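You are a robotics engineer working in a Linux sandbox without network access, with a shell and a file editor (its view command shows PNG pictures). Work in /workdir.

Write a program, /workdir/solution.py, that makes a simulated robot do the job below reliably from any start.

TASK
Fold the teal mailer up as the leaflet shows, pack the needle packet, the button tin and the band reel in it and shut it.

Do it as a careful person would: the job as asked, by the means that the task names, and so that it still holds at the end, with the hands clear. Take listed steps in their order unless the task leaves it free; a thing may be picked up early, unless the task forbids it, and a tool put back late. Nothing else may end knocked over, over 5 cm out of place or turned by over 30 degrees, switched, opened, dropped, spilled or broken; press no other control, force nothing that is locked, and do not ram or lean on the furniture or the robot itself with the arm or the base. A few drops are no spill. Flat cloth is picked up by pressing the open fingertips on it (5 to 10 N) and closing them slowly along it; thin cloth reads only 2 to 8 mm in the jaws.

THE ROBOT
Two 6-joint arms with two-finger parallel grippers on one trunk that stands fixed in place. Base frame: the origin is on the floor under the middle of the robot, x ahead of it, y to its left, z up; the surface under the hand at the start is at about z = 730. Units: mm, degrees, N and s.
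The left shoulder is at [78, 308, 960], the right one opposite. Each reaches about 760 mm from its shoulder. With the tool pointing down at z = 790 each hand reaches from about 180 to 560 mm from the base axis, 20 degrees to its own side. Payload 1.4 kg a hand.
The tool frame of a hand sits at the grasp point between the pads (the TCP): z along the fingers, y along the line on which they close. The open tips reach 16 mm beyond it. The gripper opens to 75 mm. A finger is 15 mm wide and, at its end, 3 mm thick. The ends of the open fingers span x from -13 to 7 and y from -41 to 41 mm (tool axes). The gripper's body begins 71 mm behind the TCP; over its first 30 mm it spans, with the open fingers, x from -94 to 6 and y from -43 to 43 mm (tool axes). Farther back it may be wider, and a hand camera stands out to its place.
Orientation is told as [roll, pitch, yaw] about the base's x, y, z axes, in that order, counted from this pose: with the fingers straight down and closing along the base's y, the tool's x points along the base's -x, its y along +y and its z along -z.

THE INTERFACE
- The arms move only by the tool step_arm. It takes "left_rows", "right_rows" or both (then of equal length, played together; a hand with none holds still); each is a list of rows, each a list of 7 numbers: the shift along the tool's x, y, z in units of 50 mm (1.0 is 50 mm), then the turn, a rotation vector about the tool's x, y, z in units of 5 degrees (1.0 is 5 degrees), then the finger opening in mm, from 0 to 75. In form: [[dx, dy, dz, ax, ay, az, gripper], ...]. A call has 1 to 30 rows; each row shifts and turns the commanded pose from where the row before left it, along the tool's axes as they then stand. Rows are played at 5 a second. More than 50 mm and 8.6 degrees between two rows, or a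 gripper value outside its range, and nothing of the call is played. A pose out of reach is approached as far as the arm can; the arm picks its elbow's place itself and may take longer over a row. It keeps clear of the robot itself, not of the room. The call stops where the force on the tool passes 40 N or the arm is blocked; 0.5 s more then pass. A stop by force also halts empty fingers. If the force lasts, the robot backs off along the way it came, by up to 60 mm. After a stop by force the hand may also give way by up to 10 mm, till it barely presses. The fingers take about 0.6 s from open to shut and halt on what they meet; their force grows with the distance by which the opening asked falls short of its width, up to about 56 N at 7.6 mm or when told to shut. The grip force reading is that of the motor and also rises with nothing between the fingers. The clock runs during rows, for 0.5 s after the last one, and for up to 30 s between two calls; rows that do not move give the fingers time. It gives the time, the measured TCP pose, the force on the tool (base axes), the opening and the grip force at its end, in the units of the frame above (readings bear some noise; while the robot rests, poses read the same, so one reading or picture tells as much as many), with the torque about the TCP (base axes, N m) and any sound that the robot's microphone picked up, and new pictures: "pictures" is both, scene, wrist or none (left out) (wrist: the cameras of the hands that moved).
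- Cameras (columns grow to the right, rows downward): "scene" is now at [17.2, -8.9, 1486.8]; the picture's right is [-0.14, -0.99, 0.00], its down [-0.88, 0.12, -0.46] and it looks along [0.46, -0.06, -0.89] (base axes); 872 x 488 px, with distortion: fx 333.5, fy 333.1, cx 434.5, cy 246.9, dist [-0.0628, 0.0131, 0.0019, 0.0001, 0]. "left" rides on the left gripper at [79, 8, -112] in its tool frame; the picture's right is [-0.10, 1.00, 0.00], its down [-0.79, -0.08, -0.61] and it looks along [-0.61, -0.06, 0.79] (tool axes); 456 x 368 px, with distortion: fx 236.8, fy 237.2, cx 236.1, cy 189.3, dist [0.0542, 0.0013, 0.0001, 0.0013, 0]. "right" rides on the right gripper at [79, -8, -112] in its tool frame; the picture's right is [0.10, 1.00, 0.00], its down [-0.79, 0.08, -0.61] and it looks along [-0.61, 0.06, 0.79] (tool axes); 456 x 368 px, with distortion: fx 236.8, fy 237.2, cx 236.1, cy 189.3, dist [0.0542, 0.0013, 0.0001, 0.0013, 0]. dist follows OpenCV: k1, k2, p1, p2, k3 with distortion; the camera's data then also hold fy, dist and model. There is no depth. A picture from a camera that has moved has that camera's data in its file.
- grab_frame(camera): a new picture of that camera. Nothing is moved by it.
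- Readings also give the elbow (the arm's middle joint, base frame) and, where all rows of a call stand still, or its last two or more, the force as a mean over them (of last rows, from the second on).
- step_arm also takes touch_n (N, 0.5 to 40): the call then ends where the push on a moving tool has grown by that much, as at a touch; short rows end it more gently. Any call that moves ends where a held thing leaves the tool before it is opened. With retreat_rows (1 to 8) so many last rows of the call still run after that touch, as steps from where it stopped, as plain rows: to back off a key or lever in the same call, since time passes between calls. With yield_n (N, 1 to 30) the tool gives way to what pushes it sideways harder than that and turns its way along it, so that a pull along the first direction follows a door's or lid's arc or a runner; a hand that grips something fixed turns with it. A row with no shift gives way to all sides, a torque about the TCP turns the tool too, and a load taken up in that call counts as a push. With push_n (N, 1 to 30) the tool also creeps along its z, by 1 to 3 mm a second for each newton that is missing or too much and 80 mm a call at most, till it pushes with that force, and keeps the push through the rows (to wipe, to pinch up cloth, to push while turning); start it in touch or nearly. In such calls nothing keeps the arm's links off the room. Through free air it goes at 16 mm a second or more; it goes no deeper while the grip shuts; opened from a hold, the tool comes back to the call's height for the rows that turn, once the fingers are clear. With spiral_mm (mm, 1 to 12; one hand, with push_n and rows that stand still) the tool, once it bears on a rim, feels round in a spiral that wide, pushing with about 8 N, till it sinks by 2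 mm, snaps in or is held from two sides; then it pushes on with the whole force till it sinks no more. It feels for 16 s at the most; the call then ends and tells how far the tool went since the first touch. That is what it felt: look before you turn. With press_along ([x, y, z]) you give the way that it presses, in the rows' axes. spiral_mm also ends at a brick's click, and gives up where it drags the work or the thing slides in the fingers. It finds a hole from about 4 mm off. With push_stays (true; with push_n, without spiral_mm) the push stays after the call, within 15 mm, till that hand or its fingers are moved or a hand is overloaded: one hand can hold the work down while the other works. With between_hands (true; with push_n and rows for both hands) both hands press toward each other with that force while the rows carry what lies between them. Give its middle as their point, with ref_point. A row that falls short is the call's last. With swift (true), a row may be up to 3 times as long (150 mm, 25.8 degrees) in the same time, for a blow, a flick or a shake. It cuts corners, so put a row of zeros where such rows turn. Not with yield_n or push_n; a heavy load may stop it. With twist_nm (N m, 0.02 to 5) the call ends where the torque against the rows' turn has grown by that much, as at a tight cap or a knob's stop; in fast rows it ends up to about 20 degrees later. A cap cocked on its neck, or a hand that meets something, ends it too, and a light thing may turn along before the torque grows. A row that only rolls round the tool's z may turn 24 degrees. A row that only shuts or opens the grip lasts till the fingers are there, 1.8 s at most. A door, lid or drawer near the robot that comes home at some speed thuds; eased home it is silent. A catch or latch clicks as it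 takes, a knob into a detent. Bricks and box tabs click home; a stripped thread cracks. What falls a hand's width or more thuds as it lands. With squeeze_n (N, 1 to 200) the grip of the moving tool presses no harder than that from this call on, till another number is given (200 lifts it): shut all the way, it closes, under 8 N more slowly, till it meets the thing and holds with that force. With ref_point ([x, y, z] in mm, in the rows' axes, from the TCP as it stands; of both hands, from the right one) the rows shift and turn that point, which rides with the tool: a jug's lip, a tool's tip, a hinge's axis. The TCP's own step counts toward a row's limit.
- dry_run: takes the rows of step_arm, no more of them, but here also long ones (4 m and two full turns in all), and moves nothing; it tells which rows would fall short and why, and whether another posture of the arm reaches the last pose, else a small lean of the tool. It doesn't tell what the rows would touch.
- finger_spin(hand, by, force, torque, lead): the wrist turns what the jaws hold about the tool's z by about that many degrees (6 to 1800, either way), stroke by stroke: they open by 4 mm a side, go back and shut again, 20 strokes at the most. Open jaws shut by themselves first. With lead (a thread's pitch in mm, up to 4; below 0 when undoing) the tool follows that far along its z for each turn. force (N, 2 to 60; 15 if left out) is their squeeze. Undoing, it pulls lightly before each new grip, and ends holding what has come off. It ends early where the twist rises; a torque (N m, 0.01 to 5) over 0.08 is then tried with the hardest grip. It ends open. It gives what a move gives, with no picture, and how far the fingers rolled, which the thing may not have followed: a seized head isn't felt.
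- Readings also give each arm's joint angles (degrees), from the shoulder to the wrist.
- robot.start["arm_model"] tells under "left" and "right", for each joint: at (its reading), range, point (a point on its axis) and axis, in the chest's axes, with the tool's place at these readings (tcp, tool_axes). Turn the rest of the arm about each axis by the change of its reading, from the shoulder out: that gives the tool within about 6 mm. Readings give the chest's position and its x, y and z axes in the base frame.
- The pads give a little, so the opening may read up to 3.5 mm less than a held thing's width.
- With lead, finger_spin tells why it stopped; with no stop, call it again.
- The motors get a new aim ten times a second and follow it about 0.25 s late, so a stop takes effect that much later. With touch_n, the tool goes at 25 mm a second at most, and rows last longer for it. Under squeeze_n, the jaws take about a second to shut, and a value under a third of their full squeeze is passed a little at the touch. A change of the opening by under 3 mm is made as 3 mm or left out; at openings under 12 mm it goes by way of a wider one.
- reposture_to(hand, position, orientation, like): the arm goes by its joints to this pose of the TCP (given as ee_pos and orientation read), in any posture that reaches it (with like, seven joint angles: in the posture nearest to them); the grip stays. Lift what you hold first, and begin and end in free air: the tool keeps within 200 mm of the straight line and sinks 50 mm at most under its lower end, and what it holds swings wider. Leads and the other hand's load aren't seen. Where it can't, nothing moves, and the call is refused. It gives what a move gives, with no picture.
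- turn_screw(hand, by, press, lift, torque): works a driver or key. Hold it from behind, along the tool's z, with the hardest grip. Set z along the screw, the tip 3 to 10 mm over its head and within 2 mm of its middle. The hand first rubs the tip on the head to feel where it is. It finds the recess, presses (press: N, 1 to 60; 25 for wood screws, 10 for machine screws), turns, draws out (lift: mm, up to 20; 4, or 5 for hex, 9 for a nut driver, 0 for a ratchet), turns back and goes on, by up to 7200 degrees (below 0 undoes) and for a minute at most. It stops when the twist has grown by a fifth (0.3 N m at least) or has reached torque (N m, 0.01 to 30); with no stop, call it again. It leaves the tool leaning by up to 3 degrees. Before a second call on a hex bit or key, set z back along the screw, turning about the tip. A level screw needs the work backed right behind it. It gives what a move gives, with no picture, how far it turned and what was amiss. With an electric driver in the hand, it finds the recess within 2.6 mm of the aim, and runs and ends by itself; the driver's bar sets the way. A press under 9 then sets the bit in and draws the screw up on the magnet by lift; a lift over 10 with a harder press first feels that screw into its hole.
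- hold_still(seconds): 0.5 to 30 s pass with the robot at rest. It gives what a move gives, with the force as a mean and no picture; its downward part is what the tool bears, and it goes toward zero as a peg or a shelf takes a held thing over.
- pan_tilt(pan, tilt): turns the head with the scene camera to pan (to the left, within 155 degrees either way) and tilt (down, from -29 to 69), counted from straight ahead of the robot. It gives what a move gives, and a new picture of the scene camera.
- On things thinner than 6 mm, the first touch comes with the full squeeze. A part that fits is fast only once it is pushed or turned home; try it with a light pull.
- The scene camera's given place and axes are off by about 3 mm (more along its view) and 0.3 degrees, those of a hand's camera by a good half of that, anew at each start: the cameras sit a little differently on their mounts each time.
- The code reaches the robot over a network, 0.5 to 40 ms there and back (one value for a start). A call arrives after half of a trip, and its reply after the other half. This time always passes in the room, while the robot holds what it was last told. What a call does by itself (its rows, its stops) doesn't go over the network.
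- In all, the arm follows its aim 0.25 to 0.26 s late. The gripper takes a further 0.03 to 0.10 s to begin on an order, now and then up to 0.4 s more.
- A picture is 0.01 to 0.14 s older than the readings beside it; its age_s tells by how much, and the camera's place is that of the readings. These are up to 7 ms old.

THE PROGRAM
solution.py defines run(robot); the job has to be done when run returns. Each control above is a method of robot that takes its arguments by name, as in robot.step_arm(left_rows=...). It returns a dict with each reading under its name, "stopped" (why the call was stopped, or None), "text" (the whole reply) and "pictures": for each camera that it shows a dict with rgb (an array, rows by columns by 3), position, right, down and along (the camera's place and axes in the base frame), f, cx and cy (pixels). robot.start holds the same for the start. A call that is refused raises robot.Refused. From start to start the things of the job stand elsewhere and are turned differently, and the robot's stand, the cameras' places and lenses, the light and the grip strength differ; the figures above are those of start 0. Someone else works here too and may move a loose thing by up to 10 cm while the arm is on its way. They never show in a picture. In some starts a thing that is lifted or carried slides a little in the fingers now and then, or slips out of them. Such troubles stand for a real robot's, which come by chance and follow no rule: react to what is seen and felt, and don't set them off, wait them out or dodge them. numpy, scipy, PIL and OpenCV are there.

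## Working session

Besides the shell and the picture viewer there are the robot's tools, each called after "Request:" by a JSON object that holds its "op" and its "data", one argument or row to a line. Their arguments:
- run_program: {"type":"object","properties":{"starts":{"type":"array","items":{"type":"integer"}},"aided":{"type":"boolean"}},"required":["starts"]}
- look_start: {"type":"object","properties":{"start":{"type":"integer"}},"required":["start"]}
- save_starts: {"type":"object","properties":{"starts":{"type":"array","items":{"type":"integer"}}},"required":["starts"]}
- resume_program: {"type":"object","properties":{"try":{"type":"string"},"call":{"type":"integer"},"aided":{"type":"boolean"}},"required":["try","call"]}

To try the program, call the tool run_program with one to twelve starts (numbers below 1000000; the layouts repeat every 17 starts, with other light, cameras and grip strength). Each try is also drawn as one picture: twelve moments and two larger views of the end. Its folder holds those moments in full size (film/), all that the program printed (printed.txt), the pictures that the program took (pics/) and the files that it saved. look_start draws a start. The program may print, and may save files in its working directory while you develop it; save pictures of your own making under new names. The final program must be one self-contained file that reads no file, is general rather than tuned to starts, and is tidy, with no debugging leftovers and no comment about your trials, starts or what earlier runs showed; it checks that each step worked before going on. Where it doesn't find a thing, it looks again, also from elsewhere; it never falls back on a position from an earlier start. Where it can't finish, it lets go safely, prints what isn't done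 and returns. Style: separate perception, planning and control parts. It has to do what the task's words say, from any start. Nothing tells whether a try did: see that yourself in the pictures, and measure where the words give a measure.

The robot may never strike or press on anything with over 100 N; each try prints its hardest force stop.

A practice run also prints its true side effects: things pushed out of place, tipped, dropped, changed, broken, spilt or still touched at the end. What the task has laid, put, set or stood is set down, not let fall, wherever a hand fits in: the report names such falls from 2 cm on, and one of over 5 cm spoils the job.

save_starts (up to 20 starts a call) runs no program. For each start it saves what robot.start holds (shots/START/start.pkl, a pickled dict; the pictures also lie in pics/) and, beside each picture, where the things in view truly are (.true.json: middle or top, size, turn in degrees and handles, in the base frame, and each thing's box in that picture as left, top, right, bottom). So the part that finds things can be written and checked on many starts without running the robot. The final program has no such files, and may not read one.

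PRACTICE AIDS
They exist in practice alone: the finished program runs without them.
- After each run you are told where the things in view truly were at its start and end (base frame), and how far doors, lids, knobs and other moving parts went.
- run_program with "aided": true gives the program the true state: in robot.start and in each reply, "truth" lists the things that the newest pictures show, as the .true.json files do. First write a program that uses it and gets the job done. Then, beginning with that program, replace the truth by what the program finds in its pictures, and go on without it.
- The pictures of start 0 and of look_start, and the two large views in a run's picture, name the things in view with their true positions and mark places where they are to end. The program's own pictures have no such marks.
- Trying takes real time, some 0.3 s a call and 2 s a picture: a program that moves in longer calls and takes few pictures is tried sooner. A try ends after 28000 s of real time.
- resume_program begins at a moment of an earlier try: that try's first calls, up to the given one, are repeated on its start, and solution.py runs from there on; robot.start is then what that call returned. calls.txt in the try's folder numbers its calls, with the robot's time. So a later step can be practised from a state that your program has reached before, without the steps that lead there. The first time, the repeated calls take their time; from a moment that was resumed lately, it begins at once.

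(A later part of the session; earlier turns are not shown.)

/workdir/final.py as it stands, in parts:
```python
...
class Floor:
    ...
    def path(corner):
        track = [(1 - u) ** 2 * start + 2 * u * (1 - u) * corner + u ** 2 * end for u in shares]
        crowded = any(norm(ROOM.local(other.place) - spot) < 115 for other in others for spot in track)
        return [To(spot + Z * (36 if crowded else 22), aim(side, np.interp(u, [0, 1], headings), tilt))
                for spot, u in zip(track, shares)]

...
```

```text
truly, parts that move: teal mailer right inner wall turns from 90 (shut) to 0 (open) degrees: 0 at the start, -0.1 to 109.9 on the way, 97.9 at the end; teal mailer right wall top turns from 90 (shut) to 0 (open) degrees: 0 at the start, -0.8 to 98.2 on the way, 81.3 at the end; teal mailer right outer wall turns from 90 (shut) to 0 (open) degrees: -0 at the start, -2.4 to 90.4 on the way, 89.6 at the end; teal mailer right back ear turns from 90 (shut) to 0 (open) degrees: 0 at the start, -20.7 to 143.2 on the way, 89.5 at the end; teal mailer right lid wing turns from 90 (shut) to 0 (open) degrees: 0 at the start, 0 to 163.6 on the way, 97.5 at the end; teal mailer left wall top turns from 90 (shut) to 0 (open) degrees: 0 at the start, -0.8 to 94.6 on the way, 80.2 at the end; teal mailer left outer wall turns from 90 (shut) to 0 (open) degrees: -0 at the start, -0.9 to 90.4 on the way, 89.6 at the end; teal mailer left inner wall turns from 90 (shut) to 0 (open) degrees: 0 at the start, 0 to 110.6 on the way, 99.1 at the end
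The mailer is folded, packed and shut.

start 331: the program ran to its end; ended at 1163 s after 636 calls; force stops 0; side effects: none; picture: runs/101_start331/film.png
truly, at the start (base frame, mm): teal mailer middle [282.0, -100.0, 731.0], turned -85.0 degrees; needle packet middle [429.0, -424.0, 738.0], turned 140.0 degrees; teal mailer inside top [286.0, -100.0, 733.0], turned -85.0 degrees; button tin middle [415.0, 138.0, 738.0], turned -82.0 degrees; band reel middle [437.0, -317.0, 738.0], turned -65.0 degrees; teal mailer left outer wall middle [272.0, 24.0, 731.0], turned to -0.0 degrees (shut 90.0, open 0.0); teal mailer right inner wall middle [298.0, -294.0, 731.0], turned to 0.0 degrees (shut 90.0, open 0.0); teal mailer left wall top middle [269.0, 59.0, 731.0], turned to 0.0 degrees (shut 90.0, open 0.0); teal mailer left front ear middle [189.0, 6.0, 731.0], turned to -0.0 degrees (shut 90.0, open 0.0); teal mailer left back ear middle [357.0, 20.0, 731.0], turned to 0.0 degrees (shut 90.0, open 0.0); teal mailer right wall top middle [296.0, -260.0, 731.0], turned to 0.0 degrees (shut 90.0, open 0.0); teal mailer left inner wall middle [266.0, 93.0, 731.0], turned to 0.0 degrees (shut 90.0, open 0.0); teal mailer front wall middle [197.0, -108.0, 731.0], turned to 0.0 degrees (shut 90.0, open 0.0); teal mailer back wall middle [368.0, -93.0, 731.0], turned to -0.0 degrees (shut 90.0, open 0.0); teal mailer right outer wall middle [293.0, -225.0, 731.0], turned to -0.0 degrees (shut 90.0, open 0.0); teal mailer right back ear middle [376.0, -207.0, 731.0], turned to 0.0 degrees (shut 90.0, open 0.0)
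truly, at the end (base frame, mm): wing nut middle [285.0, 466.0, 739.0], turned 16.0 degrees; wing nut middle [285.0, 524.0, 739.0], turned 4.0 degrees; frame riser middle [215.0, 466.0, 737.0], turned 90.0 degrees; heddle block middle [375.0, 565.0, 751.0], turned -84.0 degrees; frame riser middle [215.0, 524.0, 737.0], turned 90.0 degrees; wing nut middle [285.0, 582.0, 739.0], turned -8.0 degrees; wound shuttle middle [460.0, 555.0, 739.0], turned -93.0 degrees; frame riser middle [215.0, 582.0, 737.0], turned 90.0 degrees; heddle block middle [375.0, 630.0, 751.0], turned -96.0 degrees; teal mailer right wall top middle [376.0, -91.0, 795.0], turned to 83.5 degrees (shut 90.0, open 0.0); teal mailer left wall top middle [381.0, 90.0, 795.0], turned to 82.0 degrees (shut 90.0, open 0.0); teal mailer right outer wall middle [376.0, -94.0, 763.0], turned to 89.6 degrees (shut 90.0, open 0.0); teal mailer left outer wall middle [381.0, 93.0, 763.0], turned to 89.6 degrees (shut 90.0, open 0.0); teal mailer right inner wall middle [376.0, -87.0, 764.0], turned to 95.8 degrees (shut 90.0, open 0.0); teal mailer left inner wall middle [381.0, 86.0, 764.0], turned to 97.3 degrees (shut 90.0, open 0.0); teal mailer lid middle [378.0, -1.0, 792.0], turned to 91.3 degrees (shut 90.0, open 0.0)
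truly, parts that move: teal mailer left outer wall turns from 90 (shut) to 0 (open) degrees: -0 at the start, -2.9 to 90.4 on the way, 89.6 at the end; teal mailer right inner wall turns from 90 (shut) to 0 (open) degrees: 0 at the start, 0 to 99.9 on the way, 95.8 at the end; teal mailer left wall top turns from 90 (shut) to 0 (open) degrees: 0 at the start, -0.8 to 98.3 on the way, 82 at the end; teal mailer left front ear turns from 90 (shut) to 0 (open) degrees: -0 at the start, -28.4 to 146.2 on the way, 89.5 at the end; teal mailer left back ear turns from 90 (shut) to 0 (open) degrees: 0 at the start, -22.4 to 140.2 on the way, 89.5 at the end; teal mailer right wall top turns from 90 (shut) to 0 (open) degrees: 0 at the start, -0.8 to 98.2 on the way, 83.5 at the end; teal mailer left inner wall turns from 90 (shut) to 0 (open) degrees: 0 at the start, 0 to 110.6 on the way, 97.3 at the end; teal mailer front wall turns from 90 (shut) to 0 (open) degrees: 0 at the start, 0 to 149.3 on the way, 89.2 at the end
The mailer is folded, packed and shut.

start 332: the program ran to its end; ended at 1163 s after 636 calls; force stops 0; side effects: none; picture: runs/101_start332/film.png
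truly, at the start (base frame, mm): teal mailer middle [386.0, -69.0, 731.0], turned -24.0 degrees; needle packet middle [507.0, -400.0, 738.0], turned 28.0 degrees; teal mailer inside top [388.0, -65.0, 733.0], turned -24.0 degrees; button tin middle [268.0, 185.0, 738.0], turned -64.0 degrees; band reel middle [295.0, -276.0, 738.0], turned -68.0 degrees; teal mailer left outer wall middle [272.0, -18.0, 731.0], turned to -0.0 degrees (shut 90.0, open 0.0); teal mailer left wall top middle [240.0, -4.0, 731.0], turned to 0.0 degrees (shut 90.0, open 0.0); teal mailer left back ear middle [316.0, 54.0, 731.0], turned to 0.0 degrees (shut 90.0, open 0.0); teal mailer left inner wall middle [209.0, 10.0, 731.0], turned to 0.0 degrees (shut 90.0, open 0.0); teal mailer left front ear middle [248.0, -100.0, 731.0], turned to -0.0 degrees (shut 90.0, open 0.0); teal mailer left lid wing middle [358.0, 129.0, 731.0], turned to 0.0 degrees (shut 90.0, open 0.0); teal mailer back wall middle [421.0, 10.0, 731.0], turned to -0.0 degrees (shut 90.0, open 0.0); teal mailer right front ear middle [456.0, -192.0, 731.0], turned to -0.0 degrees (shut 90.0, open 0.0); teal mailer front wall middle [352.0, -147.0, 731.0], turned to 0.0 degrees (shut 90.0, open 0.0); teal mailer lid middle [455.0, 86.0, 731.0], turned to -0.0 degrees (shut 90.0, open 0.0); teal mailer right outer wall middle [500.0, -119.0, 731.0], turned to -0.0 degrees (shut 90.0, open 0.0)
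truly, at the end (base frame, mm): wing nut middle [285.0, 516.0, 739.0], turned 16.0 degrees; frame riser middle [215.0, 516.0, 737.0], turned 90.0 degrees; wing nut middle [285.0, 574.0, 739.0], turned 4.0 degrees; heddle block middle [375.0, 615.0, 751.0], turned -84.0 degrees; frame riser middle [215.0, 574.0, 737.0], turned 90.0 degrees; wound shuttle middle [460.0, 605.0, 739.0], turned -93.0 degrees; wing nut middle [285.0, 632.0, 739.0], turned -8.0 degrees; teal mailer left wall top middle [378.0, 92.0, 795.0], turned to 81.1 degrees (shut 90.0, open 0.0); heddle block middle [375.0, 680.0, 751.0], turned -96.0 degrees; teal mailer right wall top middle [376.0, -88.0, 795.0], turned to 80.8 degrees (shut 90.0, open 0.0); teal mailer left outer wall middle [378.0, 95.0, 763.0], turned to 89.6 degrees (shut 90.0, open 0.0); teal mailer right outer wall middle [376.0, -92.0, 763.0], turned to 89.6 degrees (shut 90.0, open 0.0); teal mailer left inner wall middle [378.0, 88.0, 765.0], turned to 98.2 degrees (shut 90.0, open 0.0); teal mailer right inner wall middle [376.0, -84.0, 765.0], turned to 98.4 degrees (shut 90.0, open 0.0); teal mailer lid middle [377.0, 2.0, 792.0], turned to 91.5 degrees (shut 90.0, open 0.0)
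truly, parts that move: teal mailer left outer wall turns from 90 (shut) to 0 (open) degrees: -0 at the start, -2.1 to 90.4 on the way, 89.6 at the end; teal mailer left wall top turns from 90 (shut) to 0 (open) degrees: 0 at the start, -0.7 to 98.2 on the way, 81.1 at the end; teal mailer left back ear turns from 90 (shut) to 0 (open) degrees: 0 at the start, -37 to 142.8 on the way, 89.5 at the end; teal mailer left inner wall turns from 90 (shut) to 0 (open) degrees: 0 at the start, 0 to 110.6 on the way, 98.2 at the end; teal mailer left front ear turns from 90 (shut) to 0 (open) degrees: -0 at the start, -39.5 to 146.2 on the way, 89.5 at the end; teal mailer left lid wing turns from 90 (shut) to 0 (open) degrees: 0 at the start, 0 to 156.9 on the way, 92.6 at the end; teal mailer back wall turns from 90 (shut) to 0 (open) degrees: -0 at the start, -0 to 150.8 on the way, 91 at the end; teal mailer right front ear turns from 90 (shut) to 0 (open) degrees: -0 at the start, -39.5 to 148.9 on the way, 89.5 at the end
The mailer is folded, packed and shut.

start 333: the program ran to its end; ended at 1216 s after 645 calls; force stops 0; side effects: none; picture: runs/101_start333/film.png
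truly, at the start (base frame, mm): teal mailer middle [476.0, 118.0, 731.0], turned 164.0 degrees; needle packet middle [458.0, -315.0, 738.0], turned 7.0 degrees; teal mailer inside top [474.0, 114.0, 733.0], turned 164.0 degrees; button tin middle [353.0, 334.0, 738.0], turned -50.0 degrees; band reel middle [359.0, -248.0, 738.0], turned 102.0 degrees; teal mailer right wall top middle [322.0, 161.0, 731.0], turned to -0.0 degrees (shut 90.0, open 0.0); teal mailer right outer wall middle [355.0, 152.0, 731.0], turned to -0.0 degrees (shut 90.0, open 0.0); teal mailer tuck flap middle [408.0, -123.0, 731.0], turned to -0.0 degrees (shut 90.0, open 0.0); teal mailer right inner wall middle [289.0, 170.0, 731.0], turned to -0.0 degrees (shut 90.0, open 0.0); teal mailer right back ear middle [343.0, 68.0, 731.0], turned to 0.0 degrees (shut 90.0, open 0.0); teal mailer lid middle [430.0, -45.0, 731.0], turned to -0.0 degrees (shut 90.0, open 0.0); teal mailer right front ear middle [389.0, 229.0, 731.0], turned to -0.0 degrees (shut 90.0, open 0.0); teal mailer right lid wing middle [328.0, -17.0, 731.0], turned to 0.0 degrees (shut 90.0, open 0.0); teal mailer back wall middle [452.0, 35.0, 731.0], turned to -0.0 degrees (shut 90.0, open 0.0); teal mailer left lid wing middle [531.0, -74.0, 731.0], turned to 0.0 degrees (shut 90.0, open 0.0); teal mailer front wall middle [499.0, 200.0, 731.0], turned to 0.0 degrees (shut 90.0, open 0.0)
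truly, at the end (base frame, mm): frame riser middle [365.0, 566.0, 737.0], turned 90.0 degrees; wing nut middle [435.0, 566.0, 739.0], turned 16.0 degrees; frame riser middle [365.0, 624.0, 737.0], turned 90.0 degrees; wing nut middle [435.0, 624.0, 739.0], turned 4.0 degrees; teal mailer left wall top middle [373.0, 91.0, 795.0], turned to 80.3 degrees (shut 90.0, open 0.0); teal mailer right wall top middle [372.0, -89.0, 795.0], turned to 80.0 degrees (shut 90.0, open 0.0); frame riser middle [365.0, 682.0, 737.0], turned 90.0 degrees; teal mailer left outer wall middle [373.0, 95.0, 763.0], turned to 89.6 degrees (shut 90.0, open 0.0); teal mailer right outer wall middle [372.0, -92.0, 763.0], turned to 89.6 degrees (shut 90.0, open 0.0); teal mailer left inner wall middle [373.0, 87.0, 765.0], turned to 98.9 degrees (shut 90.0, open 0.0); teal mailer right inner wall middle [372.0, -85.0, 765.0], turned to 99.3 degrees (shut 90.0, open 0.0); wing nut middle [435.0, 682.0, 739.0], turned -8.0 degrees; teal mailer lid middle [373.0, 1.0, 792.0], turned to 91.3 degrees (shut 90.0, open 0.0); heddle block middle [525.0, 730.0, 751.0], turned -96.0 degrees; wound shuttle middle [610.0, 655.0, 739.0], turned -93.0 degrees
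truly, parts that move: teal mailer right wall top turns from 90 (shut) to 0 (open) degrees: -0 at the start, -0.9 to 98.2 on the way, 80 at the end; teal mailer right outer wall turns from 90 (shut) to 0 (open) degrees: -0 at the start, -1.9 to 90.4 on the way, 89.6 at the end; teal mailer tuck flap turns from 90 (shut) to 0 (open) degrees: -0 at the start, -1.7 to 122.8 on the way, 88.2 at the end; teal mailer right inner wall turns from 90 (shut) to 0 (open) degrees: -0 at the start, -0.1 to 110.2 on the way, 99.3 at the end; teal mailer right back ear turns from 90 (shut) to 0 (open) degrees: 0 at the start, -14.9 to 146.5 on the way, 89.5 at the end; teal mailer lid turns from 90 (shut) to 0 (open) degrees: -0 at the start, -1.3 to 91.4 on the way, 91.3 at the end; teal mailer right front ear turns from 90 (shut) to 0 (open) degrees: -0 at the start, -31.2 to 146.8 on the way, 89.5 at the end; teal mailer right lid wing turns from 90 (shut) to 0 (open) degrees: 0 at the start, 0 to 153.6 on the way, 91.1 at the end
The mailer is folded, packed and shut.

start 334: the program ran to its end; ended at 1214 s after 651 calls; force stops 0; side effects: none; picture: runs/101_start334/film.png
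truly, at the start (base frame, mm): teal mailer middle [388.0, -179.0, 731.0], turned -81.0 degrees; needle packet middle [610.0, -362.0, 738.0], turned -73.0 degrees; teal mailer inside top [392.0, -178.0, 733.0], turned -81.0 degrees; button tin middle [549.0, 304.0, 738.0], turned 123.0 degrees; band reel middle [348.0, -476.0, 738.0], turned 163.0 degrees; teal mailer left inner wall middle [357.0, 13.0, 731.0], turned to 0.0 degrees (shut 90.0, open 0.0); teal mailer left front ear middle [287.0, -79.0, 731.0], turned to -0.0 degrees (shut 90.0, open 0.0); teal mailer left wall top middle [363.0, -21.0, 731.0], turned to 0.0 degrees (shut 90.0, open 0.0); teal mailer left outer wall middle [368.0, -55.0, 731.0], turned to -0.0 degrees (shut 90.0, open 0.0); teal mailer right front ear middle [322.0, -304.0, 731.0], turned to -0.0 degrees (shut 90.0, open 0.0); teal mailer left back ear middle [453.0, -53.0, 731.0], turned to 0.0 degrees (shut 90.0, open 0.0); teal mailer right wall top middle [413.0, -337.0, 731.0], turned to 0.0 degrees (shut 90.0, open 0.0); teal mailer right outer wall middle [407.0, -302.0, 731.0], turned to -0.0 degrees (shut 90.0, open 0.0); teal mailer front wall middle [303.0, -192.0, 731.0], turned to 0.0 degrees (shut 90.0, open 0.0); teal mailer right inner wall middle [418.0, -370.0, 731.0], turned to 0.0 degrees (shut 90.0, open 0.0); teal mailer right back ear middle [488.0, -278.0, 731.0], turned to 0.0 degrees (shut 90.0, open 0.0)
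truly, at the end (base frame, mm): frame riser middle [365.0, 466.0, 737.0], turned 90.0 degrees; wing nut middle [435.0, 466.0, 739.0], turned 16.0 degrees; frame riser middle [365.0, 524.0, 737.0], turned 90.0 degrees; wing nut middle [435.0, 524.0, 739.0], turned 4.0 degrees; frame riser middle [365.0, 582.0, 737.0], turned 90.0 degrees; wing nut middle [435.0, 582.0, 739.0], turned -8.0 degrees; heddle block middle [525.0, 565.0, 751.0], turned -84.0 degrees; teal mailer left wall top middle [382.0, 96.0, 795.0], turned to 82.3 degrees (shut 90.0, open 0.0); teal mailer right wall top middle [382.0, -84.0, 795.0], turned to 81.5 degrees (shut 90.0, open 0.0); teal mailer left outer wall middle [382.0, 99.0, 763.0], turned to 89.6 degrees (shut 90.0, open 0.0); heddle block middle [525.0, 630.0, 751.0], turned -96.0 degrees; teal mailer left inner wall middle [382.0, 92.0, 764.0], turned to 97.0 degrees (shut 90.0, open 0.0); teal mailer right outer wall middle [382.0, -88.0, 763.0], turned to 89.6 degrees (shut 90.0, open 0.0); teal mailer right inner wall middle [382.0, -80.0, 765.0], turned to 97.8 degrees (shut 90.0, open 0.0); wound shuttle middle [610.0, 555.0, 739.0], turned -93.0 degrees; teal mailer lid middle [382.0, 6.0, 792.0], turned to 91.3 degrees (shut 90.0, open 0.0)
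truly, parts that move: teal mailer left inner wall turns from 90 (shut) to 0 (open) degrees: 0 at the start, 0 to 109.7 on the way, 97 at the end; teal mailer left front ear turns from 90 (shut) to 0 (open) degrees: -0 at the start, -21.8 to 147.3 on the way, 89.5 at the end; teal mailer left wall top turns from 90 (shut) to 0 (open) degrees: 0 at the start, -0.8 to 98.1 on the way, 82.3 at the end; teal mailer left outer wall turns from 90 (shut) to 0 (open) degrees: -0 at the start, -3 to 90.4 on the way, 89.6 at the end; teal mailer right front ear turns from 90 (shut) to 0 (open) degrees: -0 at the start, -21.8 to 145.3 on the way, 89.5 at the end; teal mailer left back ear turns from 90 (shut) to 0 (open) degrees: 0 at the start, -25.9 to 142.7 on the way, 89.5 at the end; teal mailer right wall top turns from 90 (shut) to 0 (open) degrees: 0 at the start, -0.7 to 98.1 on the way, 81.5 at the end; teal mailer right outer wall turns from 90 (shut) to 0 (open) degrees: -0 at the start, -0.1 to 90.4 on the way, 89.6 at the end
The mailer is folded, packed and shut.

start 335: the program ran to its end; ended at 1198 s after 653 calls; force stops 0; side effects: none; picture: runs/101_start335/film.png
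truly, at the start (base frame, mm): teal mailer middle [348.0, -52.0, 731.0], turned -116.0 degrees; needle packet middle [230.0, -369.0, 738.0], turned 148.0 degrees; teal mailer inside top [352.0, -54.0, 733.0], turned -116.0 degrees; button tin middle [272.0, 168.0, 738.0], turned 50.0 degrees; band reel middle [386.0, -450.0, 738.0], turned 95.0 degrees; teal mailer front wall middle [272.0, -15.0, 731.0], turned to 0.0 degrees (shut 90.0, open 0.0); teal mailer right lid wing middle [454.0, -222.0, 731.0], turned to 0.0 degrees (shut 90.0, open 0.0); teal mailer left front ear middle [323.0, 87.0, 731.0], turned to -0.0 degrees (shut 90.0, open 0.0); teal mailer right back ear middle [373.0, -192.0, 731.0], turned to 0.0 degrees (shut 90.0, open 0.0); teal mailer right front ear middle [223.0, -117.0, 731.0], turned to -0.0 degrees (shut 90.0, open 0.0); teal mailer right inner wall middle [262.0, -226.0, 731.0], turned to 0.0 degrees (shut 90.0, open 0.0); teal mailer left outer wall middle [404.0, 60.0, 731.0], turned to -0.0 degrees (shut 90.0, open 0.0); teal mailer right wall top middle [278.0, -196.0, 731.0], turned to 0.0 degrees (shut 90.0, open 0.0); teal mailer right outer wall middle [293.0, -164.0, 731.0], turned to -0.0 degrees (shut 90.0, open 0.0); teal mailer back wall middle [425.0, -90.0, 731.0], turned to -0.0 degrees (shut 90.0, open 0.0); teal mailer left wall top middle [419.0, 91.0, 731.0], turned to 0.0 degrees (shut 90.0, open 0.0)
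truly, at the end (base frame, mm): wing nut middle [335.0, 466.0, 739.0], turned 16.0 degrees; frame riser middle [265.0, 466.0, 737.0], turned 90.0 degrees; wing nut middle [335.0, 524.0, 739.0], turned 4.0 degrees; frame riser middle [265.0, 524.0, 737.0], turned 90.0 degrees; heddle block middle [425.0, 565.0, 751.0], turned -84.0 degrees; wing nut middle [335.0, 582.0, 739.0], turned -8.0 degrees; frame riser middle [265.0, 582.0, 737.0], turned 90.0 degrees; wound shuttle middle [510.0, 555.0, 739.0], turned -93.0 degrees; heddle block middle [425.0, 630.0, 751.0], turned -96.0 degrees; teal mailer left wall top middle [384.0, 91.0, 795.0], turned to 82.2 degrees (shut 90.0, open 0.0); teal mailer right wall top middle [375.0, -89.0, 795.0], turned to 81.1 degrees (shut 90.0, open 0.0); teal mailer left outer wall middle [384.0, 95.0, 763.0], turned to 89.6 degrees (shut 90.0, open 0.0); teal mailer right outer wall middle [375.0, -92.0, 763.0], turned to 89.6 degrees (shut 90.0, open 0.0); teal mailer left inner wall middle [383.0, 88.0, 764.0], turned to 97.1 degrees (shut 90.0, open 0.0); teal mailer right inner wall middle [375.0, -85.0, 765.0], turned to 98.2 degrees (shut 90.0, open 0.0); teal mailer lid middle [380.0, 1.0, 792.0], turned to 91.3 degrees (shut 90.0, open 0.0)
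truly, parts that move: teal mailer front wall turns from 90 (shut) to 0 (open) degrees: 0 at the start, 0 to 149.2 on the way, 89.2 at the end; teal mailer right lid wing turns from 90 (shut) to 0 (open) degrees: 0 at the start, 0 to 153 on the way, 90.5 at the end; teal mailer left front ear turns from 90 (shut) to 0 (open) degrees: -0 at the start, -27.9 to 148 on the way, 89.5 at the end; teal mailer right back ear turns from 90 (shut) to 0 (open) degrees: 0 at the start, -33.9 to 140.8 on the way, 89.5 at the end; teal mailer right front ear turns from 90 (shut) to 0 (open) degrees: -0 at the start, -27.9 to 145.8 on the way, 89.5 at the end; teal mailer right inner wall turns from 90 (shut) to 0 (open) degrees: 0 at the start, 0 to 110.1 on the way, 98.2 at the end; teal mailer left outer wall turns from 90 (shut) to 0 (open) degrees: -0 at the start, -0.1 to 90.4 on the way, 89.6 at the end; teal mailer right wall top turns from 90 (shut) to 0 (open) degrees: 0 at the start, -0.8 to 98.2 on the way, 81.1 at the end
The mailer is folded, packed and shut.

start 336: the program ran to its end; ended at 1132 s after 599 calls; force stops 0; side effects: none; picture: runs/101_start336/film.png
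truly, at the start (base frame, mm): teal mailer middle [453.0, -81.0, 731.0], turned -69.0 degrees; needle packet middle [558.0, -371.0, 738.0], turned -16.0 degrees; teal mailer inside top [457.0, -80.0, 733.0], turned -69.0 degrees; button tin middle [549.0, 211.0, 738.0], turned 20.0 degrees; band reel middle [352.0, -365.0, 738.0], turned -32.0 degrees; teal mailer left inner wall middle [383.0, 100.0, 731.0], turned to 0.0 degrees (shut 90.0, open 0.0); teal mailer left wall top middle [396.0, 68.0, 731.0], turned to 0.0 degrees (shut 90.0, open 0.0); teal mailer right front ear middle [416.0, -218.0, 731.0], turned to -0.0 degrees (shut 90.0, open 0.0); teal mailer left front ear middle [334.0, -5.0, 731.0], turned to -0.0 degrees (shut 90.0, open 0.0); teal mailer left outer wall middle [408.0, 35.0, 731.0], turned to -0.0 degrees (shut 90.0, open 0.0); teal mailer front wall middle [374.0, -112.0, 731.0], turned to 0.0 degrees (shut 90.0, open 0.0); teal mailer right outer wall middle [498.0, -198.0, 731.0], turned to -0.0 degrees (shut 90.0, open 0.0); teal mailer left back ear middle [491.0, 55.0, 731.0], turned to 0.0 degrees (shut 90.0, open 0.0); teal mailer right wall top middle [511.0, -230.0, 731.0], turned to 0.0 degrees (shut 90.0, open 0.0); teal mailer right inner wall middle [523.0, -262.0, 731.0], turned to 0.0 degrees (shut 90.0, open 0.0); teal mailer right back ear middle [573.0, -157.0, 731.0], turned to 0.0 degrees (shut 90.0, open 0.0)
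truly, at the end (base frame, mm): frame riser middle [365.0, 466.0, 737.0], turned 90.0 degrees; wing nut middle [435.0, 466.0, 739.0], turned 16.0 degrees; frame riser middle [365.0, 524.0, 737.0], turned 90.0 degrees; wing nut middle [435.0, 524.0, 739.0], turned 4.0 degrees; frame riser middle [365.0, 582.0, 737.0], turned 90.0 degrees; wing nut middle [435.0, 582.0, 739.0], turned -8.0 degrees; heddle block middle [525.0, 565.0, 751.0], turned -84.0 degrees; teal mailer right wall top middle [367.0, -93.0, 795.0], turned to 81.1 degrees (shut 90.0, open 0.0); teal mailer left wall top middle [372.0, 87.0, 795.0], turned to 82.0 degrees (shut 90.0, open 0.0); teal mailer right outer wall middle [366.0, -97.0, 763.0], turned to 89.6 degrees (shut 90.0, open 0.0); heddle block middle [525.0, 630.0, 751.0], turned -96.0 degrees; teal mailer left outer wall middle [372.0, 90.0, 763.0], turned to 89.6 degrees (shut 90.0, open 0.0); teal mailer right inner wall middle [367.0, -90.0, 765.0], turned to 98.2 degrees (shut 90.0, open 0.0); teal mailer left inner wall middle [372.0, 83.0, 764.0], turned to 97.3 degrees (shut 90.0, open 0.0); wound shuttle middle [610.0, 555.0, 739.0], turned -93.0 degrees; teal mailer lid middle [370.0, -3.0, 792.0], turned to 91.3 degrees (shut 90.0, open 0.0)
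truly, parts that move: teal mailer left inner wall turns from 90 (shut) to 0 (open) degrees: 0 at the start, 0 to 110.8 on the way, 97.3 at the end; teal mailer left wall top turns from 90 (shut) to 0 (open) degrees: 0 at the start, -0.8 to 98.2 on the way, 82 at the end; teal mailer right front ear turns from 90 (shut) to 0 (open) degrees: -0 at the start, -34.4 to 147.4 on the way, 89.5 at the end; teal mailer left front ear turns from 90 (shut) to 0 (open) degrees: -0 at the start, -34.4 to 148.7 on the way, 89.5 at the end; teal mailer left outer wall turns from 90 (shut) to 0 (open) degrees: -0 at the start, -2.9 to 90.4 on the way, 89.6 at the end; teal mailer front wall turns from 90 (shut) to 0 (open) degrees: 0 at the start, 0 to 150.8 on the way, 89.2 at the end; teal mailer right outer wall turns from 90 (shut) to 0 (open) degrees: -0 at the start, -0.5 to 90.4 on the way, 89.6 at the end; teal mailer left back ear turns from 90 (shut) to 0 (open) degrees: 0 at the start, -26.8 to 147.3 on the way, 89.5 at the end
The mailer is folded, packed and shut.

start 337: the program ran to its end; ended at 1197 s after 647 calls; force stops 0; side effects: none; picture: runs/101_start337/film.png
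truly, at the start (base frame, mm): teal mailer middle [373.0, -12.0, 731.0], turned -94.0 degrees; needle packet middle [395.0, -305.0, 738.0], turned -67.0 degrees; teal mailer inside top [377.0, -13.0, 733.0], turned -94.0 degrees; button tin middle [302.0, 300.0, 738.0], turned -44.0 degrees; band reel middle [483.0, -226.0, 738.0], turned -127.0 degrees; teal mailer left front ear middle [298.0, 108.0, 731.0], turned to -0.0 degrees (shut 90.0, open 0.0); teal mailer left outer wall middle [382.0, 112.0, 731.0], turned to -0.0 degrees (shut 90.0, open 0.0); teal mailer left wall top middle [385.0, 147.0, 731.0], turned to 0.0 degrees (shut 90.0, open 0.0); teal mailer front wall middle [288.0, -6.0, 731.0], turned to 0.0 degrees (shut 90.0, open 0.0); teal mailer left inner wall middle [388.0, 181.0, 731.0], turned to 0.0 degrees (shut 90.0, open 0.0); teal mailer right front ear middle [280.0, -119.0, 731.0], turned to -0.0 degrees (shut 90.0, open 0.0); teal mailer right outer wall middle [363.0, -137.0, 731.0], turned to -0.0 degrees (shut 90.0, open 0.0); teal mailer right wall top middle [360.0, -172.0, 731.0], turned to 0.0 degrees (shut 90.0, open 0.0); teal mailer left back ear middle [465.0, 95.0, 731.0], turned to 0.0 degrees (shut 90.0, open 0.0); teal mailer right inner wall middle [357.0, -206.0, 731.0], turned to 0.0 degrees (shut 90.0, open 0.0); teal mailer back wall middle [458.0, -19.0, 731.0], turned to -0.0 degrees (shut 90.0, open 0.0)
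truly, at the end (base frame, mm): frame riser middle [315.0, 616.0, 737.0], turned 90.0 degrees; wing nut middle [385.0, 616.0, 739.0], turned 16.0 degrees; teal mailer left wall top middle [380.0, 92.0, 795.0], turned to 80.9 degrees (shut 90.0, open 0.0); teal mailer right wall top middle [378.0, -88.0, 795.0], turned to 80.7 degrees (shut 90.0, open 0.0); frame riser middle [315.0, 674.0, 737.0], turned 90.0 degrees; wing nut middle [385.0, 674.0, 739.0], turned 4.0 degrees; teal mailer right outer wall middle [377.0, -92.0, 763.0], turned to 89.6 degrees (shut 90.0, open 0.0); teal mailer left outer wall middle [380.0, 95.0, 763.0], turned to 89.6 degrees (shut 90.0, open 0.0); teal mailer right inner wall middle [378.0, -85.0, 765.0], turned to 98.5 degrees (shut 90.0, open 0.0); teal mailer left inner wall middle [380.0, 88.0, 765.0], turned to 98.4 degrees (shut 90.0, open 0.0); frame riser middle [315.0, 732.0, 737.0], turned 90.0 degrees; heddle block middle [475.0, 715.0, 751.0], turned -84.0 degrees; wing nut middle [385.0, 732.0, 739.0], turned -8.0 degrees; teal mailer lid middle [379.0, 2.0, 792.0], turned to 91.3 degrees (shut 90.0, open 0.0)
truly, parts that move: teal mailer left front ear turns from 90 (shut) to 0 (open) degrees: -0 at the start, -30.9 to 145.9 on the way, 89.5 at the end; teal mailer left outer wall turns from 90 (shut) to 0 (open) degrees: -0 at the start, -0.8 to 90.4 on the way, 89.6 at the end; teal mailer left wall top turns from 90 (shut) to 0 (open) degrees: 0 at the start, -0.8 to 98.2 on the way, 80.9 at the end; teal mailer front wall turns from 90 (shut) to 0 (open) degrees: 0 at the start, 0 to 150.1 on the way, 89.2 at the end; teal mailer left inner wall turns from 90 (shut) to 0 (open) degrees: 0 at the start, 0 to 100.1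 on the way, 98.4 at the end; teal mailer right front ear turns from 90 (shut) to 0 (open) degrees: -0 at the start, -30.9 to 148.2 on the way, 89.5 at the end; teal mailer right outer wall turns from 90 (shut) to 0 (open) degrees: -0 at the start, -3.2 to 90.4 on the way, 89.6 at the end; teal mailer right wall top turns from 90 (shut) to 0 (open) degrees: 0 at the start, -0.8 to 98 on the way, 80.7 at the end
the packet is not in the hand; trying again
The mailer is folded, packed and shut.

start 338: the program ran to its end; ended at 1112 s after 600 calls; force stops 0; side effects: none; picture: runs/101_start338/film.png
truly, at the start (base frame, mm): teal mailer middle [441.0, 94.0, 731.0], turned -28.0 degrees; needle packet middle [361.0, -102.0, 738.0], turned -83.0 degrees; teal mailer inside top [442.0, 97.0, 733.0], turned -28.0 degrees; button tin middle [385.0, 377.0, 738.0], turned -23.0 degrees; band reel middle [380.0, -220.0, 738.0], turned -35.0 degrees; teal mailer left outer wall middle [330.0, 153.0, 731.0], turned to -0.0 degrees (shut 90.0, open 0.0); teal mailer left wall top middle [300.0, 170.0, 731.0], turned to 0.0 degrees (shut 90.0, open 0.0); teal mailer left back ear middle [380.0, 222.0, 731.0], turned to 0.0 degrees (shut 90.0, open 0.0); teal mailer left inner wall middle [270.0, 186.0, 731.0], turned to 0.0 degrees (shut 90.0, open 0.0); teal mailer left front ear middle [301.0, 74.0, 731.0], turned to -0.0 degrees (shut 90.0, open 0.0); teal mailer left lid wing middle [428.0, 293.0, 731.0], turned to 0.0 degrees (shut 90.0, open 0.0); teal mailer back wall middle [481.0, 169.0, 731.0], turned to -0.0 degrees (shut 90.0, open 0.0); teal mailer front wall middle [400.0, 19.0, 731.0], turned to 0.0 degrees (shut 90.0, open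 0.0); teal mailer lid middle [521.0, 243.0, 731.0], turned to -0.0 degrees (shut 90.0, open 0.0); teal mailer right back ear middle [581.0, 114.0, 731.0], turned to 0.0 degrees (shut 90.0, open 0.0); teal mailer tuck flap middle [559.0, 314.0, 731.0], turned to -0.0 degrees (shut 90.0, open 0.0)
truly, at the end (base frame, mm): frame riser middle [315.0, 616.0, 737.0], turned 90.0 degrees; wing nut middle [385.0, 616.0, 739.0], turned 16.0 degrees; teal mailer right wall top middle [381.0, -95.0, 795.0], turned to 80.6 degrees (shut 90.0, open 0.0); frame riser middle [315.0, 674.0, 737.0], turned 90.0 degrees; teal mailer left wall top middle [384.0, 86.0, 795.0], turned to 80.6 degrees (shut 90.0, open 0.0); wing nut middle [385.0, 674.0, 739.0], turned 4.0 degrees; teal mailer right outer wall middle [381.0, -98.0, 763.0], turned to 89.6 degrees (shut 90.0, open 0.0); teal mailer right inner wall middle [381.0, -91.0, 765.0], turned to 98.7 degrees (shut 90.0, open 0.0); teal mailer left outer wall middle [384.0, 89.0, 763.0], turned to 89.6 degrees (shut 90.0, open 0.0); teal mailer left inner wall middle [384.0, 82.0, 765.0], turned to 98.7 degrees (shut 90.0, open 0.0); heddle block middle [475.0, 715.0, 751.0], turned -84.0 degrees; wing nut middle [385.0, 732.0, 739.0], turned -8.0 degrees; teal mailer lid middle [383.0, -4.0, 792.0], turned to 91.4 degrees (shut 90.0, open 0.0)
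truly, parts that move: teal mailer left outer wall turns from 90 (shut) to 0 (open) degrees: -0 at the start, -2.3 to 90.4 on the way, 89.6 at the end; teal mailer left wall top turns from 90 (shut) to 0 (open) degrees: 0 at the start, -0.8 to 98 on the way, 80.6 at the end; teal mailer left back ear turns from 90 (shut) to 0 (open) degrees: 0 at the start, -23.6 to 140.7 on the way, 89.5 at the end; teal mailer left inner wall turns from 90 (shut) to 0 (open) degrees: 0 at the start, 0 to 110.7 on the way, 98.7 at the end; teal mailer left front ear turns from 90 (shut) to 0 (open) degrees: -0 at the start, -25.1 to 148.8 on the way, 89.5 at the end; teal mailer left lid wing turns from 90 (shut) to 0 (open) degrees: 0 at the start, 0 to 149.9 on the way, 89.1 at the end; teal mailer back wall turns from 90 (shut) to 0 (open) degrees: -0 at the start, -0 to 146.9 on the way, 91.2 at the end; teal mailer front wall turns from 90 (shut) to 0 (open) degrees: 0 at the start, -0.2 to 148.1 on the way, 89.2 at the end
The mailer is folded, packed and shut.

start 339: the program ran to its end; ended at 1195 s after 649 calls; force stops 0; side effects: none; picture: runs/101_start339/film.png
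truly, at the start (base frame, mm): teal mailer middle [475.0, 53.0, 731.0], turned 1.0 degrees; needle packet middle [546.0, -286.0, 738.0], turned 44.0 degrees; teal mailer inside top [475.0, 57.0, 733.0], turned 1.0 degrees; button tin middle [342.0, 334.0, 738.0], turned 12.0 degrees; band reel middle [366.0, -197.0, 738.0], turned -151.0 degrees; teal mailer left back ear middle [360.0, 136.0, 731.0], turned to 0.0 degrees (shut 90.0, open 0.0); teal mailer left wall top middle [315.0, 52.0, 731.0], turned to 0.0 degrees (shut 90.0, open 0.0); teal mailer left inner wall middle [281.0, 51.0, 731.0], turned to 0.0 degrees (shut 90.0, open 0.0); teal mailer left outer wall middle [350.0, 52.0, 731.0], turned to -0.0 degrees (shut 90.0, open 0.0); teal mailer left lid wing middle [368.0, 222.0, 731.0], turned to 0.0 degrees (shut 90.0, open 0.0); teal mailer left front ear middle [362.0, -32.0, 731.0], turned to -0.0 degrees (shut 90.0, open 0.0); teal mailer back wall middle [474.0, 139.0, 731.0], turned to -0.0 degrees (shut 90.0, open 0.0); teal mailer lid middle [473.0, 223.0, 731.0], turned to -0.0 degrees (shut 90.0, open 0.0); teal mailer front wall middle [476.0, -32.0, 731.0], turned to 0.0 degrees (shut 90.0, open 0.0); teal mailer tuck flap middle [472.0, 303.0, 731.0], turned to -0.0 degrees (shut 90.0, open 0.0); teal mailer right back ear middle [588.0, 139.0, 731.0], turned to 0.0 degrees (shut 90.0, open 0.0)
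truly, at the end (base frame, mm): frame riser middle [315.0, 566.0, 737.0], turned 90.0 degrees; wing nut middle [385.0, 566.0, 739.0], turned 16.0 degrees; frame riser middle [315.0, 624.0, 737.0], turned 90.0 degrees; wing nut middle [385.0, 624.0, 739.0], turned 4.0 degrees; teal mailer right wall top middle [376.0, -94.0, 795.0], turned to 81.0 degrees (shut 90.0, open 0.0); teal mailer left wall top middle [378.0, 86.0, 795.0], turned to 81.9 degrees (shut 90.0, open 0.0); frame riser middle [315.0, 682.0, 737.0], turned 90.0 degrees; wing nut middle [385.0, 682.0, 739.0], turned -8.0 degrees; teal mailer right outer wall middle [376.0, -98.0, 763.0], turned to 89.6 degrees (shut 90.0, open 0.0); heddle block middle [475.0, 665.0, 751.0], turned -84.0 degrees; teal mailer right inner wall middle [376.0, -91.0, 765.0], turned to 98.2 degrees (shut 90.0, open 0.0); teal mailer left outer wall middle [378.0, 89.0, 763.0], turned to 89.6 degrees (shut 90.0, open 0.0); teal mailer left inner wall middle [378.0, 82.0, 764.0], turned to 97.4 degrees (shut 90.0, open 0.0); wound shuttle middle [560.0, 655.0, 739.0], turned -93.0 degrees; heddle block middle [475.0, 730.0, 751.0], turned -96.0 degrees; teal mailer lid middle [377.0, -4.0, 792.0], turned to 91.3 degrees (shut 90.0, open 0.0)
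truly, parts that move: teal mailer left back ear turns from 90 (shut) to 0 (open) degrees: 0 at the start, -18.7 to 141.2 on the way, 89.5 at the end; teal mailer left wall top turns from 90 (shut) to 0 (open) degrees: 0 at the start, -0.8 to 98.3 on the way, 81.9 at the end; teal mailer left inner wall turns from 90 (shut) to 0 (open) degrees: 0 at the start, 0 to 110.3 on the way, 97.4 at the end; teal mailer left outer wall turns from 90 (shut) to 0 (open) degrees: -0 at the start, -2.4 to 90.4 on the way, 89.6 at the end; teal mailer left lid wing turns from 90 (shut) to 0 (open) degrees: 0 at the start, -0.1 to 149.7 on the way, 89.1 at the end; teal mailer left front ear turns from 90 (shut) to 0 (open) degrees: -0 at the start, -29.6 to 145.8 on the way, 89.5 at the end; teal mailer back wall turns from 90 (shut) to 0 (open) degrees: -0 at the start, -0 to 144.9 on the way, 91.2 at the end; teal mailer lid turns from 90 (shut) to 0 (open) degrees: -0 at the start, -1.7 to 91.3 on the way, 91.3 at the end
the disc is no longer where it was; trying again
The mailer is folded, packed and shut.
```

```bash
cd /workdir; ls runs/101_start328 runs/101_start328/film; ls runs/101_start328/pics | tail -5; ls runs/101_start328/pics | wc -l; python3 - <<'E'
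import glob,json,numpy as np,cv2,sys
sys.path.insert(0,'/workdir')
tiles=[]
for s in range(328,340):
    d=f'runs/101_start{s}'
    sc=sorted(glob.glob(d+'/pics/*_scene.png'),key=lambda f:int(f.split('/')[-1].split('_')[0]))
    def crop(f):
        im=cv2.imread(f); j=json.load(open(f[:-4]+'.json'))
        v=np.array([382,0,770])-np.array(j['position']); z=v@j['along']; u=j['cx']+j['f']*(v@j['right'])/z; w=j['cy']+j['f']*(v@j['down'])/z
        c=im[int(w)-60:int(w)+45,int(u)-70:int(u)+70]; return cv2.resize(c,None,fx=1.6,fy=1.6,interpolation=cv2.INTER_CUBIC)
    a,b=crop(sc[-6]),crop(sc[-1]); cv2.putText(a,str(s),(3,14),0,.5,(0,0,255),1)
    tiles.append(np.hstack([a,b]))
cv2.imwrite('/tmp/a.png',np.vstack([np.hstack(tiles[i:i+3]) for i in range(0,12,3)]))
E
```

```text
runs/101_start328:
calls.txt
film
film.png
pics
printed.txt
solution.py

runs/101_start328/film:
00_0s.png
01_316s.png
02_585s.png
03_653s.png
04_784s.png
05_871s.png
06_930s.png
07_975s.png
08_1035s.png
09_1077s.png
10_1116s.png
11_1158s.png
655_scene.png
656_left.json
656_left.png
657_right.json
657_right.png
344
```

View /tmp/a.png

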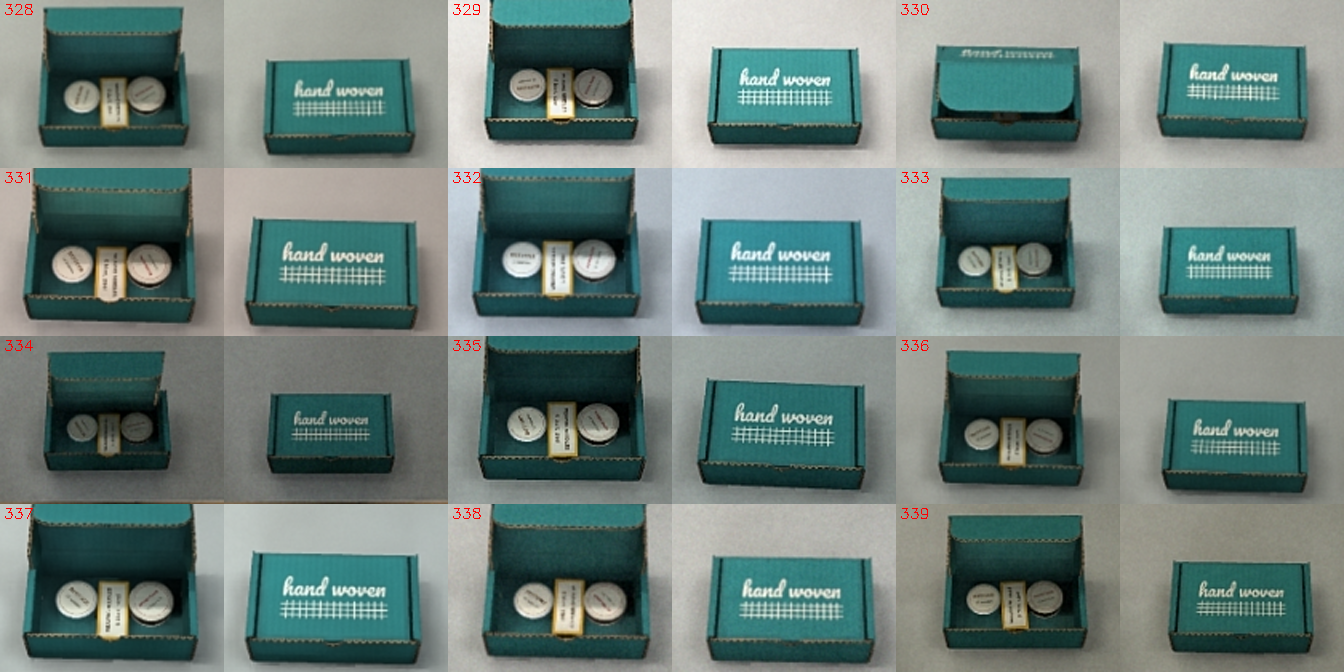

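```bash
cd /workdir; for s in 328 329 337 339; do echo $s $(grep -n reposture runs/101_start$s/calls.txt | cut -d: -f2 | cut -d' ' -f1 | tr '\n' ' '); done; for s in 328 329 337; do n=$(grep reposture runs/101_start$s/calls.txt | tail -1 | cut -d' ' -f1); echo $s; awk -v n=$n '$1>=n-22 && $1<=n+3 {printf "%s:%s:%s ",$1,$2,substr($4,1,4)}' runs/101_start$s/calls.txt; echo; done; cat dev/pics.py; ls runs/101_start330/pics | grep scene.png | tail -16 | tr '\n' ' '
```

```text
328 2 3 73 74 390 391
329 2 3 366 367 415 416 448 449
337 2 3 62 63 404 405 451 452
339 2 3 69 70 399 400
328
369:716.5:step 370:716.5:grab 371:718.8:step 372:719.8:step 373:721.3:step 374:722.6:step 375:724.2:step 376:725.2:step 377:726.1:step 378:727.7:step 379:731.0:step 380:732.7:step 381:734.6:step 382:736.6:step 383:738.3:step 384:740.2:step 385:742.0:step 386:744.1:step 387:746.0:step 388:748.6:step 389:754.5:step 390:755.2:repo 391:756.0:repo 392:756.0:grab 393:756.1:grab 394:756.1:grab 
329
427:812.9:grab 428:814.7:step 429:816.9:step 430:819.2:step 431:821.2:step 432:821.2:grab 433:823.1:step 434:824.3:step 435:826.2:step 436:826.3:grab 437:832.3:step 438:833.9:step 439:835.6:step 440:839.2:step 441:841.4:step 442:843.4:step 443:845.1:step 444:847.3:step 445:849.1:step 446:851.7:step 447:857.7:step 448:858.4:repo 449:859.2:repo 450:859.2:grab 451:859.3:grab 452:859.4:grab 
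337
430:821.8:step 431:824.4:step 432:825.9:step 433:828.4:step 434:828.4:grab 435:830.6:step 436:831.6:step 437:833.1:step 438:834.4:step 439:836.0:step 440:837.0:step 441:837.9:step 442:839.9:step 443:842.7:step 444:844.4:step 445:846.3:step 446:848.1:step 447:850.6:step 448:852.5:step 449:855.1:step 450:860.8:step 451:861.5:repo 452:862.2:repo 453:862.3:grab 454:862.3:grab 455:862.4:grab 
"""pics.py RUN n n ...: a sheet of an unlogged run's pictures"""
import sys,glob,numpy as np,cv2
from PIL import Image
ims=[]
for n in sys.argv[2:]:
    for f in glob.glob(f'/workdir/runs/{sys.argv[1]}/pics/{int(n):03d}_*.png'):
        im=np.asarray(Image.open(f).convert('RGB'))
        im=cv2.resize(im[130:370,290:588],(456,368),interpolation=cv2.INTER_CUBIC) if 'scene' in f else im[::-1,::-1]
        im=(255*(im/255)**.7).astype(np.uint8).copy(); cv2.putText(im,f.split('/')[-1][:5],(4,20),0,.7,(255,255,0),2); ims.append(im)
w=min(4,len(ims))
while len(ims)%w: ims.append(ims[0]*0)
Image.fromarray(np.vstack([np.hstack(ims[i:i+w]) for i in range(0,len(ims),w)])).save('/tmp/a.png')
559_scene.png 563_scene.png 567_scene.png 571_scene.png 587_scene.png 591_scene.png 595_scene.png 608_scene.png 612_scene.png 616_scene.png 625_scene.png 630_scene.png 643_scene.png 649_scene.png 653_scene.png 658_scene.png 
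```

```bash
cd /workdir; ls runs/101_start328/pics | grep png | awk -F_ '$1>=395 && $1<=432' | tr '\n' ' '; echo; ls runs/101_start329/pics | grep png | awk -F_ '$1>=455 && $1<=492' | tr '\n' ' '; echo; ls runs/101_start337/pics | grep png | awk -F_ '$1>=455 && $1<=492' | tr '\n' ' '; echo;  awk '$1>=355 && $1<=372 {printf "%s:%s:%s ",$1,$2,substr($4,1,4)}' runs/101_start328/calls.txt; awk '$1>=385 && $1<=440 {printf "%s:%s ",$1,substr($4,1,2)}' runs/101_start328/calls.txt
```

```text
398_scene.png 404_scene.png 427_scene.png 428_left.png 429_right.png 431_scene.png 432_left.png 
455_right.png 457_scene.png 462_scene.png 467_scene.png 471_scene.png 485_scene.png 486_left.png 487_right.png 489_scene.png 490_scene.png 
455_scene.png 460_scene.png 464_scene.png 470_scene.png 489_scene.png 490_left.png 491_right.png 
355:692.7:step 356:692.8:grab 357:692.9:grab 358:692.9:grab 359:700.3:step 360:700.3:grab 361:702.2:step 362:703.3:step 363:705.3:step 364:705.3:grab 365:708.8:step 366:709.9:step 367:712.4:step 368:714.0:step 369:716.5:step 370:716.5:grab 371:718.8:step 372:719.8:step 385:st 386:st 387:st 388:st 389:st 390:re 391:re 392:gr 393:gr 394:gr 395:st 396:gr 397:gr 398:gr 399:st 400:gr 401:st 402:st 403:st 404:st 405:gr 406:st 407:st 408:st 409:st 410:gr 411:st 412:st 413:st 414:gr 415:st 416:st 417:st 418:st 419:st 420:gr 421:st 422:st 423:st 424:st 425:st 426:st 427:st 428:st 429:st 430:st 431:st 432:st 433:st 434:st 435:st 436:gr 437:gr 438:gr 439:st 440:gr 
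```

```bash
cd /workdir; for s in 328 337; do ls runs/101_start$s/pics | grep png | awk -F_ '$1>=45 && $1<=95' | tr '\n' ' '; echo; awk '$1>=44 && $1<=80 {printf "%s:%s ",$1,substr($4,1,2)}' runs/101_start$s/calls.txt; echo; done;  ls runs/101_start329/pics | grep png | awk -F_ '$1>=425 && $1<=472' | tr '\n' ' '; awk '$1>=405 && $1<=455 {printf "%s:%s ",$1,substr($4,1,2)}' runs/101_start329/calls.txt
```

```text
045_right.png 047_right.png 050_right.png 052_right.png 057_right.png 060_scene.png 062_scene.png 064_scene.png 067_right.png 081_left.png 095_scene.png 
44:gr 45:st 46:gr 47:st 48:gr 49:st 50:gr 51:st 52:st 53:gr 54:st 55:st 56:st 57:st 58:st 59:st 60:st 61:st 62:st 63:st 64:gr 65:st 66:st 67:st 68:st 69:st 70:st 71:st 72:st 73:re 74:re 75:st 76:gr 77:st 78:gr 79:st 80:st 
046_right.png 049_right.png 054_right.png 059_right.png 062_scene.png 064_scene.png 066_scene.png 069_right.png 084_scene.png 086_scene.png 089_right.png 
44:gr 45:st 46:gr 47:st 48:gr 49:st 50:gr 51:st 52:st 53:gr 54:st 55:st 56:st 57:st 58:st 59:st 60:st 61:st 62:re 63:re 64:st 65:gr 66:st 67:gr 68:st 69:st 70:gr 71:st 72:st 73:st 74:st 75:st 76:st 77:st 78:st 79:st 80:st 
425_scene.png 431_scene.png 453_scene.png 454_left.png 455_right.png 457_scene.png 462_scene.png 467_scene.png 471_scene.png 405:st 406:st 407:st 408:st 409:st 410:st 411:st 412:st 413:st 414:st 415:re 416:re 417:st 418:gr 419:gr 420:gr 421:st 422:gr 423:st 424:st 425:st 426:st 427:gr 428:st 429:st 430:st 431:st 432:gr 433:st 434:st 435:st 436:gr 437:st 438:st 439:st 440:st 441:st 442:st 443:st 444:st 445:st 446:st 447:st 448:re 449:re 450:gr 451:gr 452:gr 453:st 454:gr 455:gr 
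```

```bash
cd /workdir; python3 - <<'E'
import cv2,numpy as np,glob
def t(s,n):
    f=glob.glob(f'runs/101_start{s}/pics/{n:03d}_*.png')[0]; im=cv2.imread(f)
    im=im[70:400,170:720] if 'scene' in f else im[::-1,::-1]
    im=cv2.resize(im,(440,264),interpolation=cv2.INTER_AREA); cv2.putText(im,f'{s} {n}',(4,18),0,.6,(0,255,255),2); return im
L=[(328,64),(328,81),(328,95),(337,66),(337,69),(337,84),(329,462),(329,471),(329,485),(330,559),(330,625),(330,630)]
T=[t(*a) for a in L]; cv2.imwrite('/tmp/a.png',np.vstack([np.hstack(T[i:i+3]) for i in range(0,12,3)]))
E
```

```text
(no output)
```

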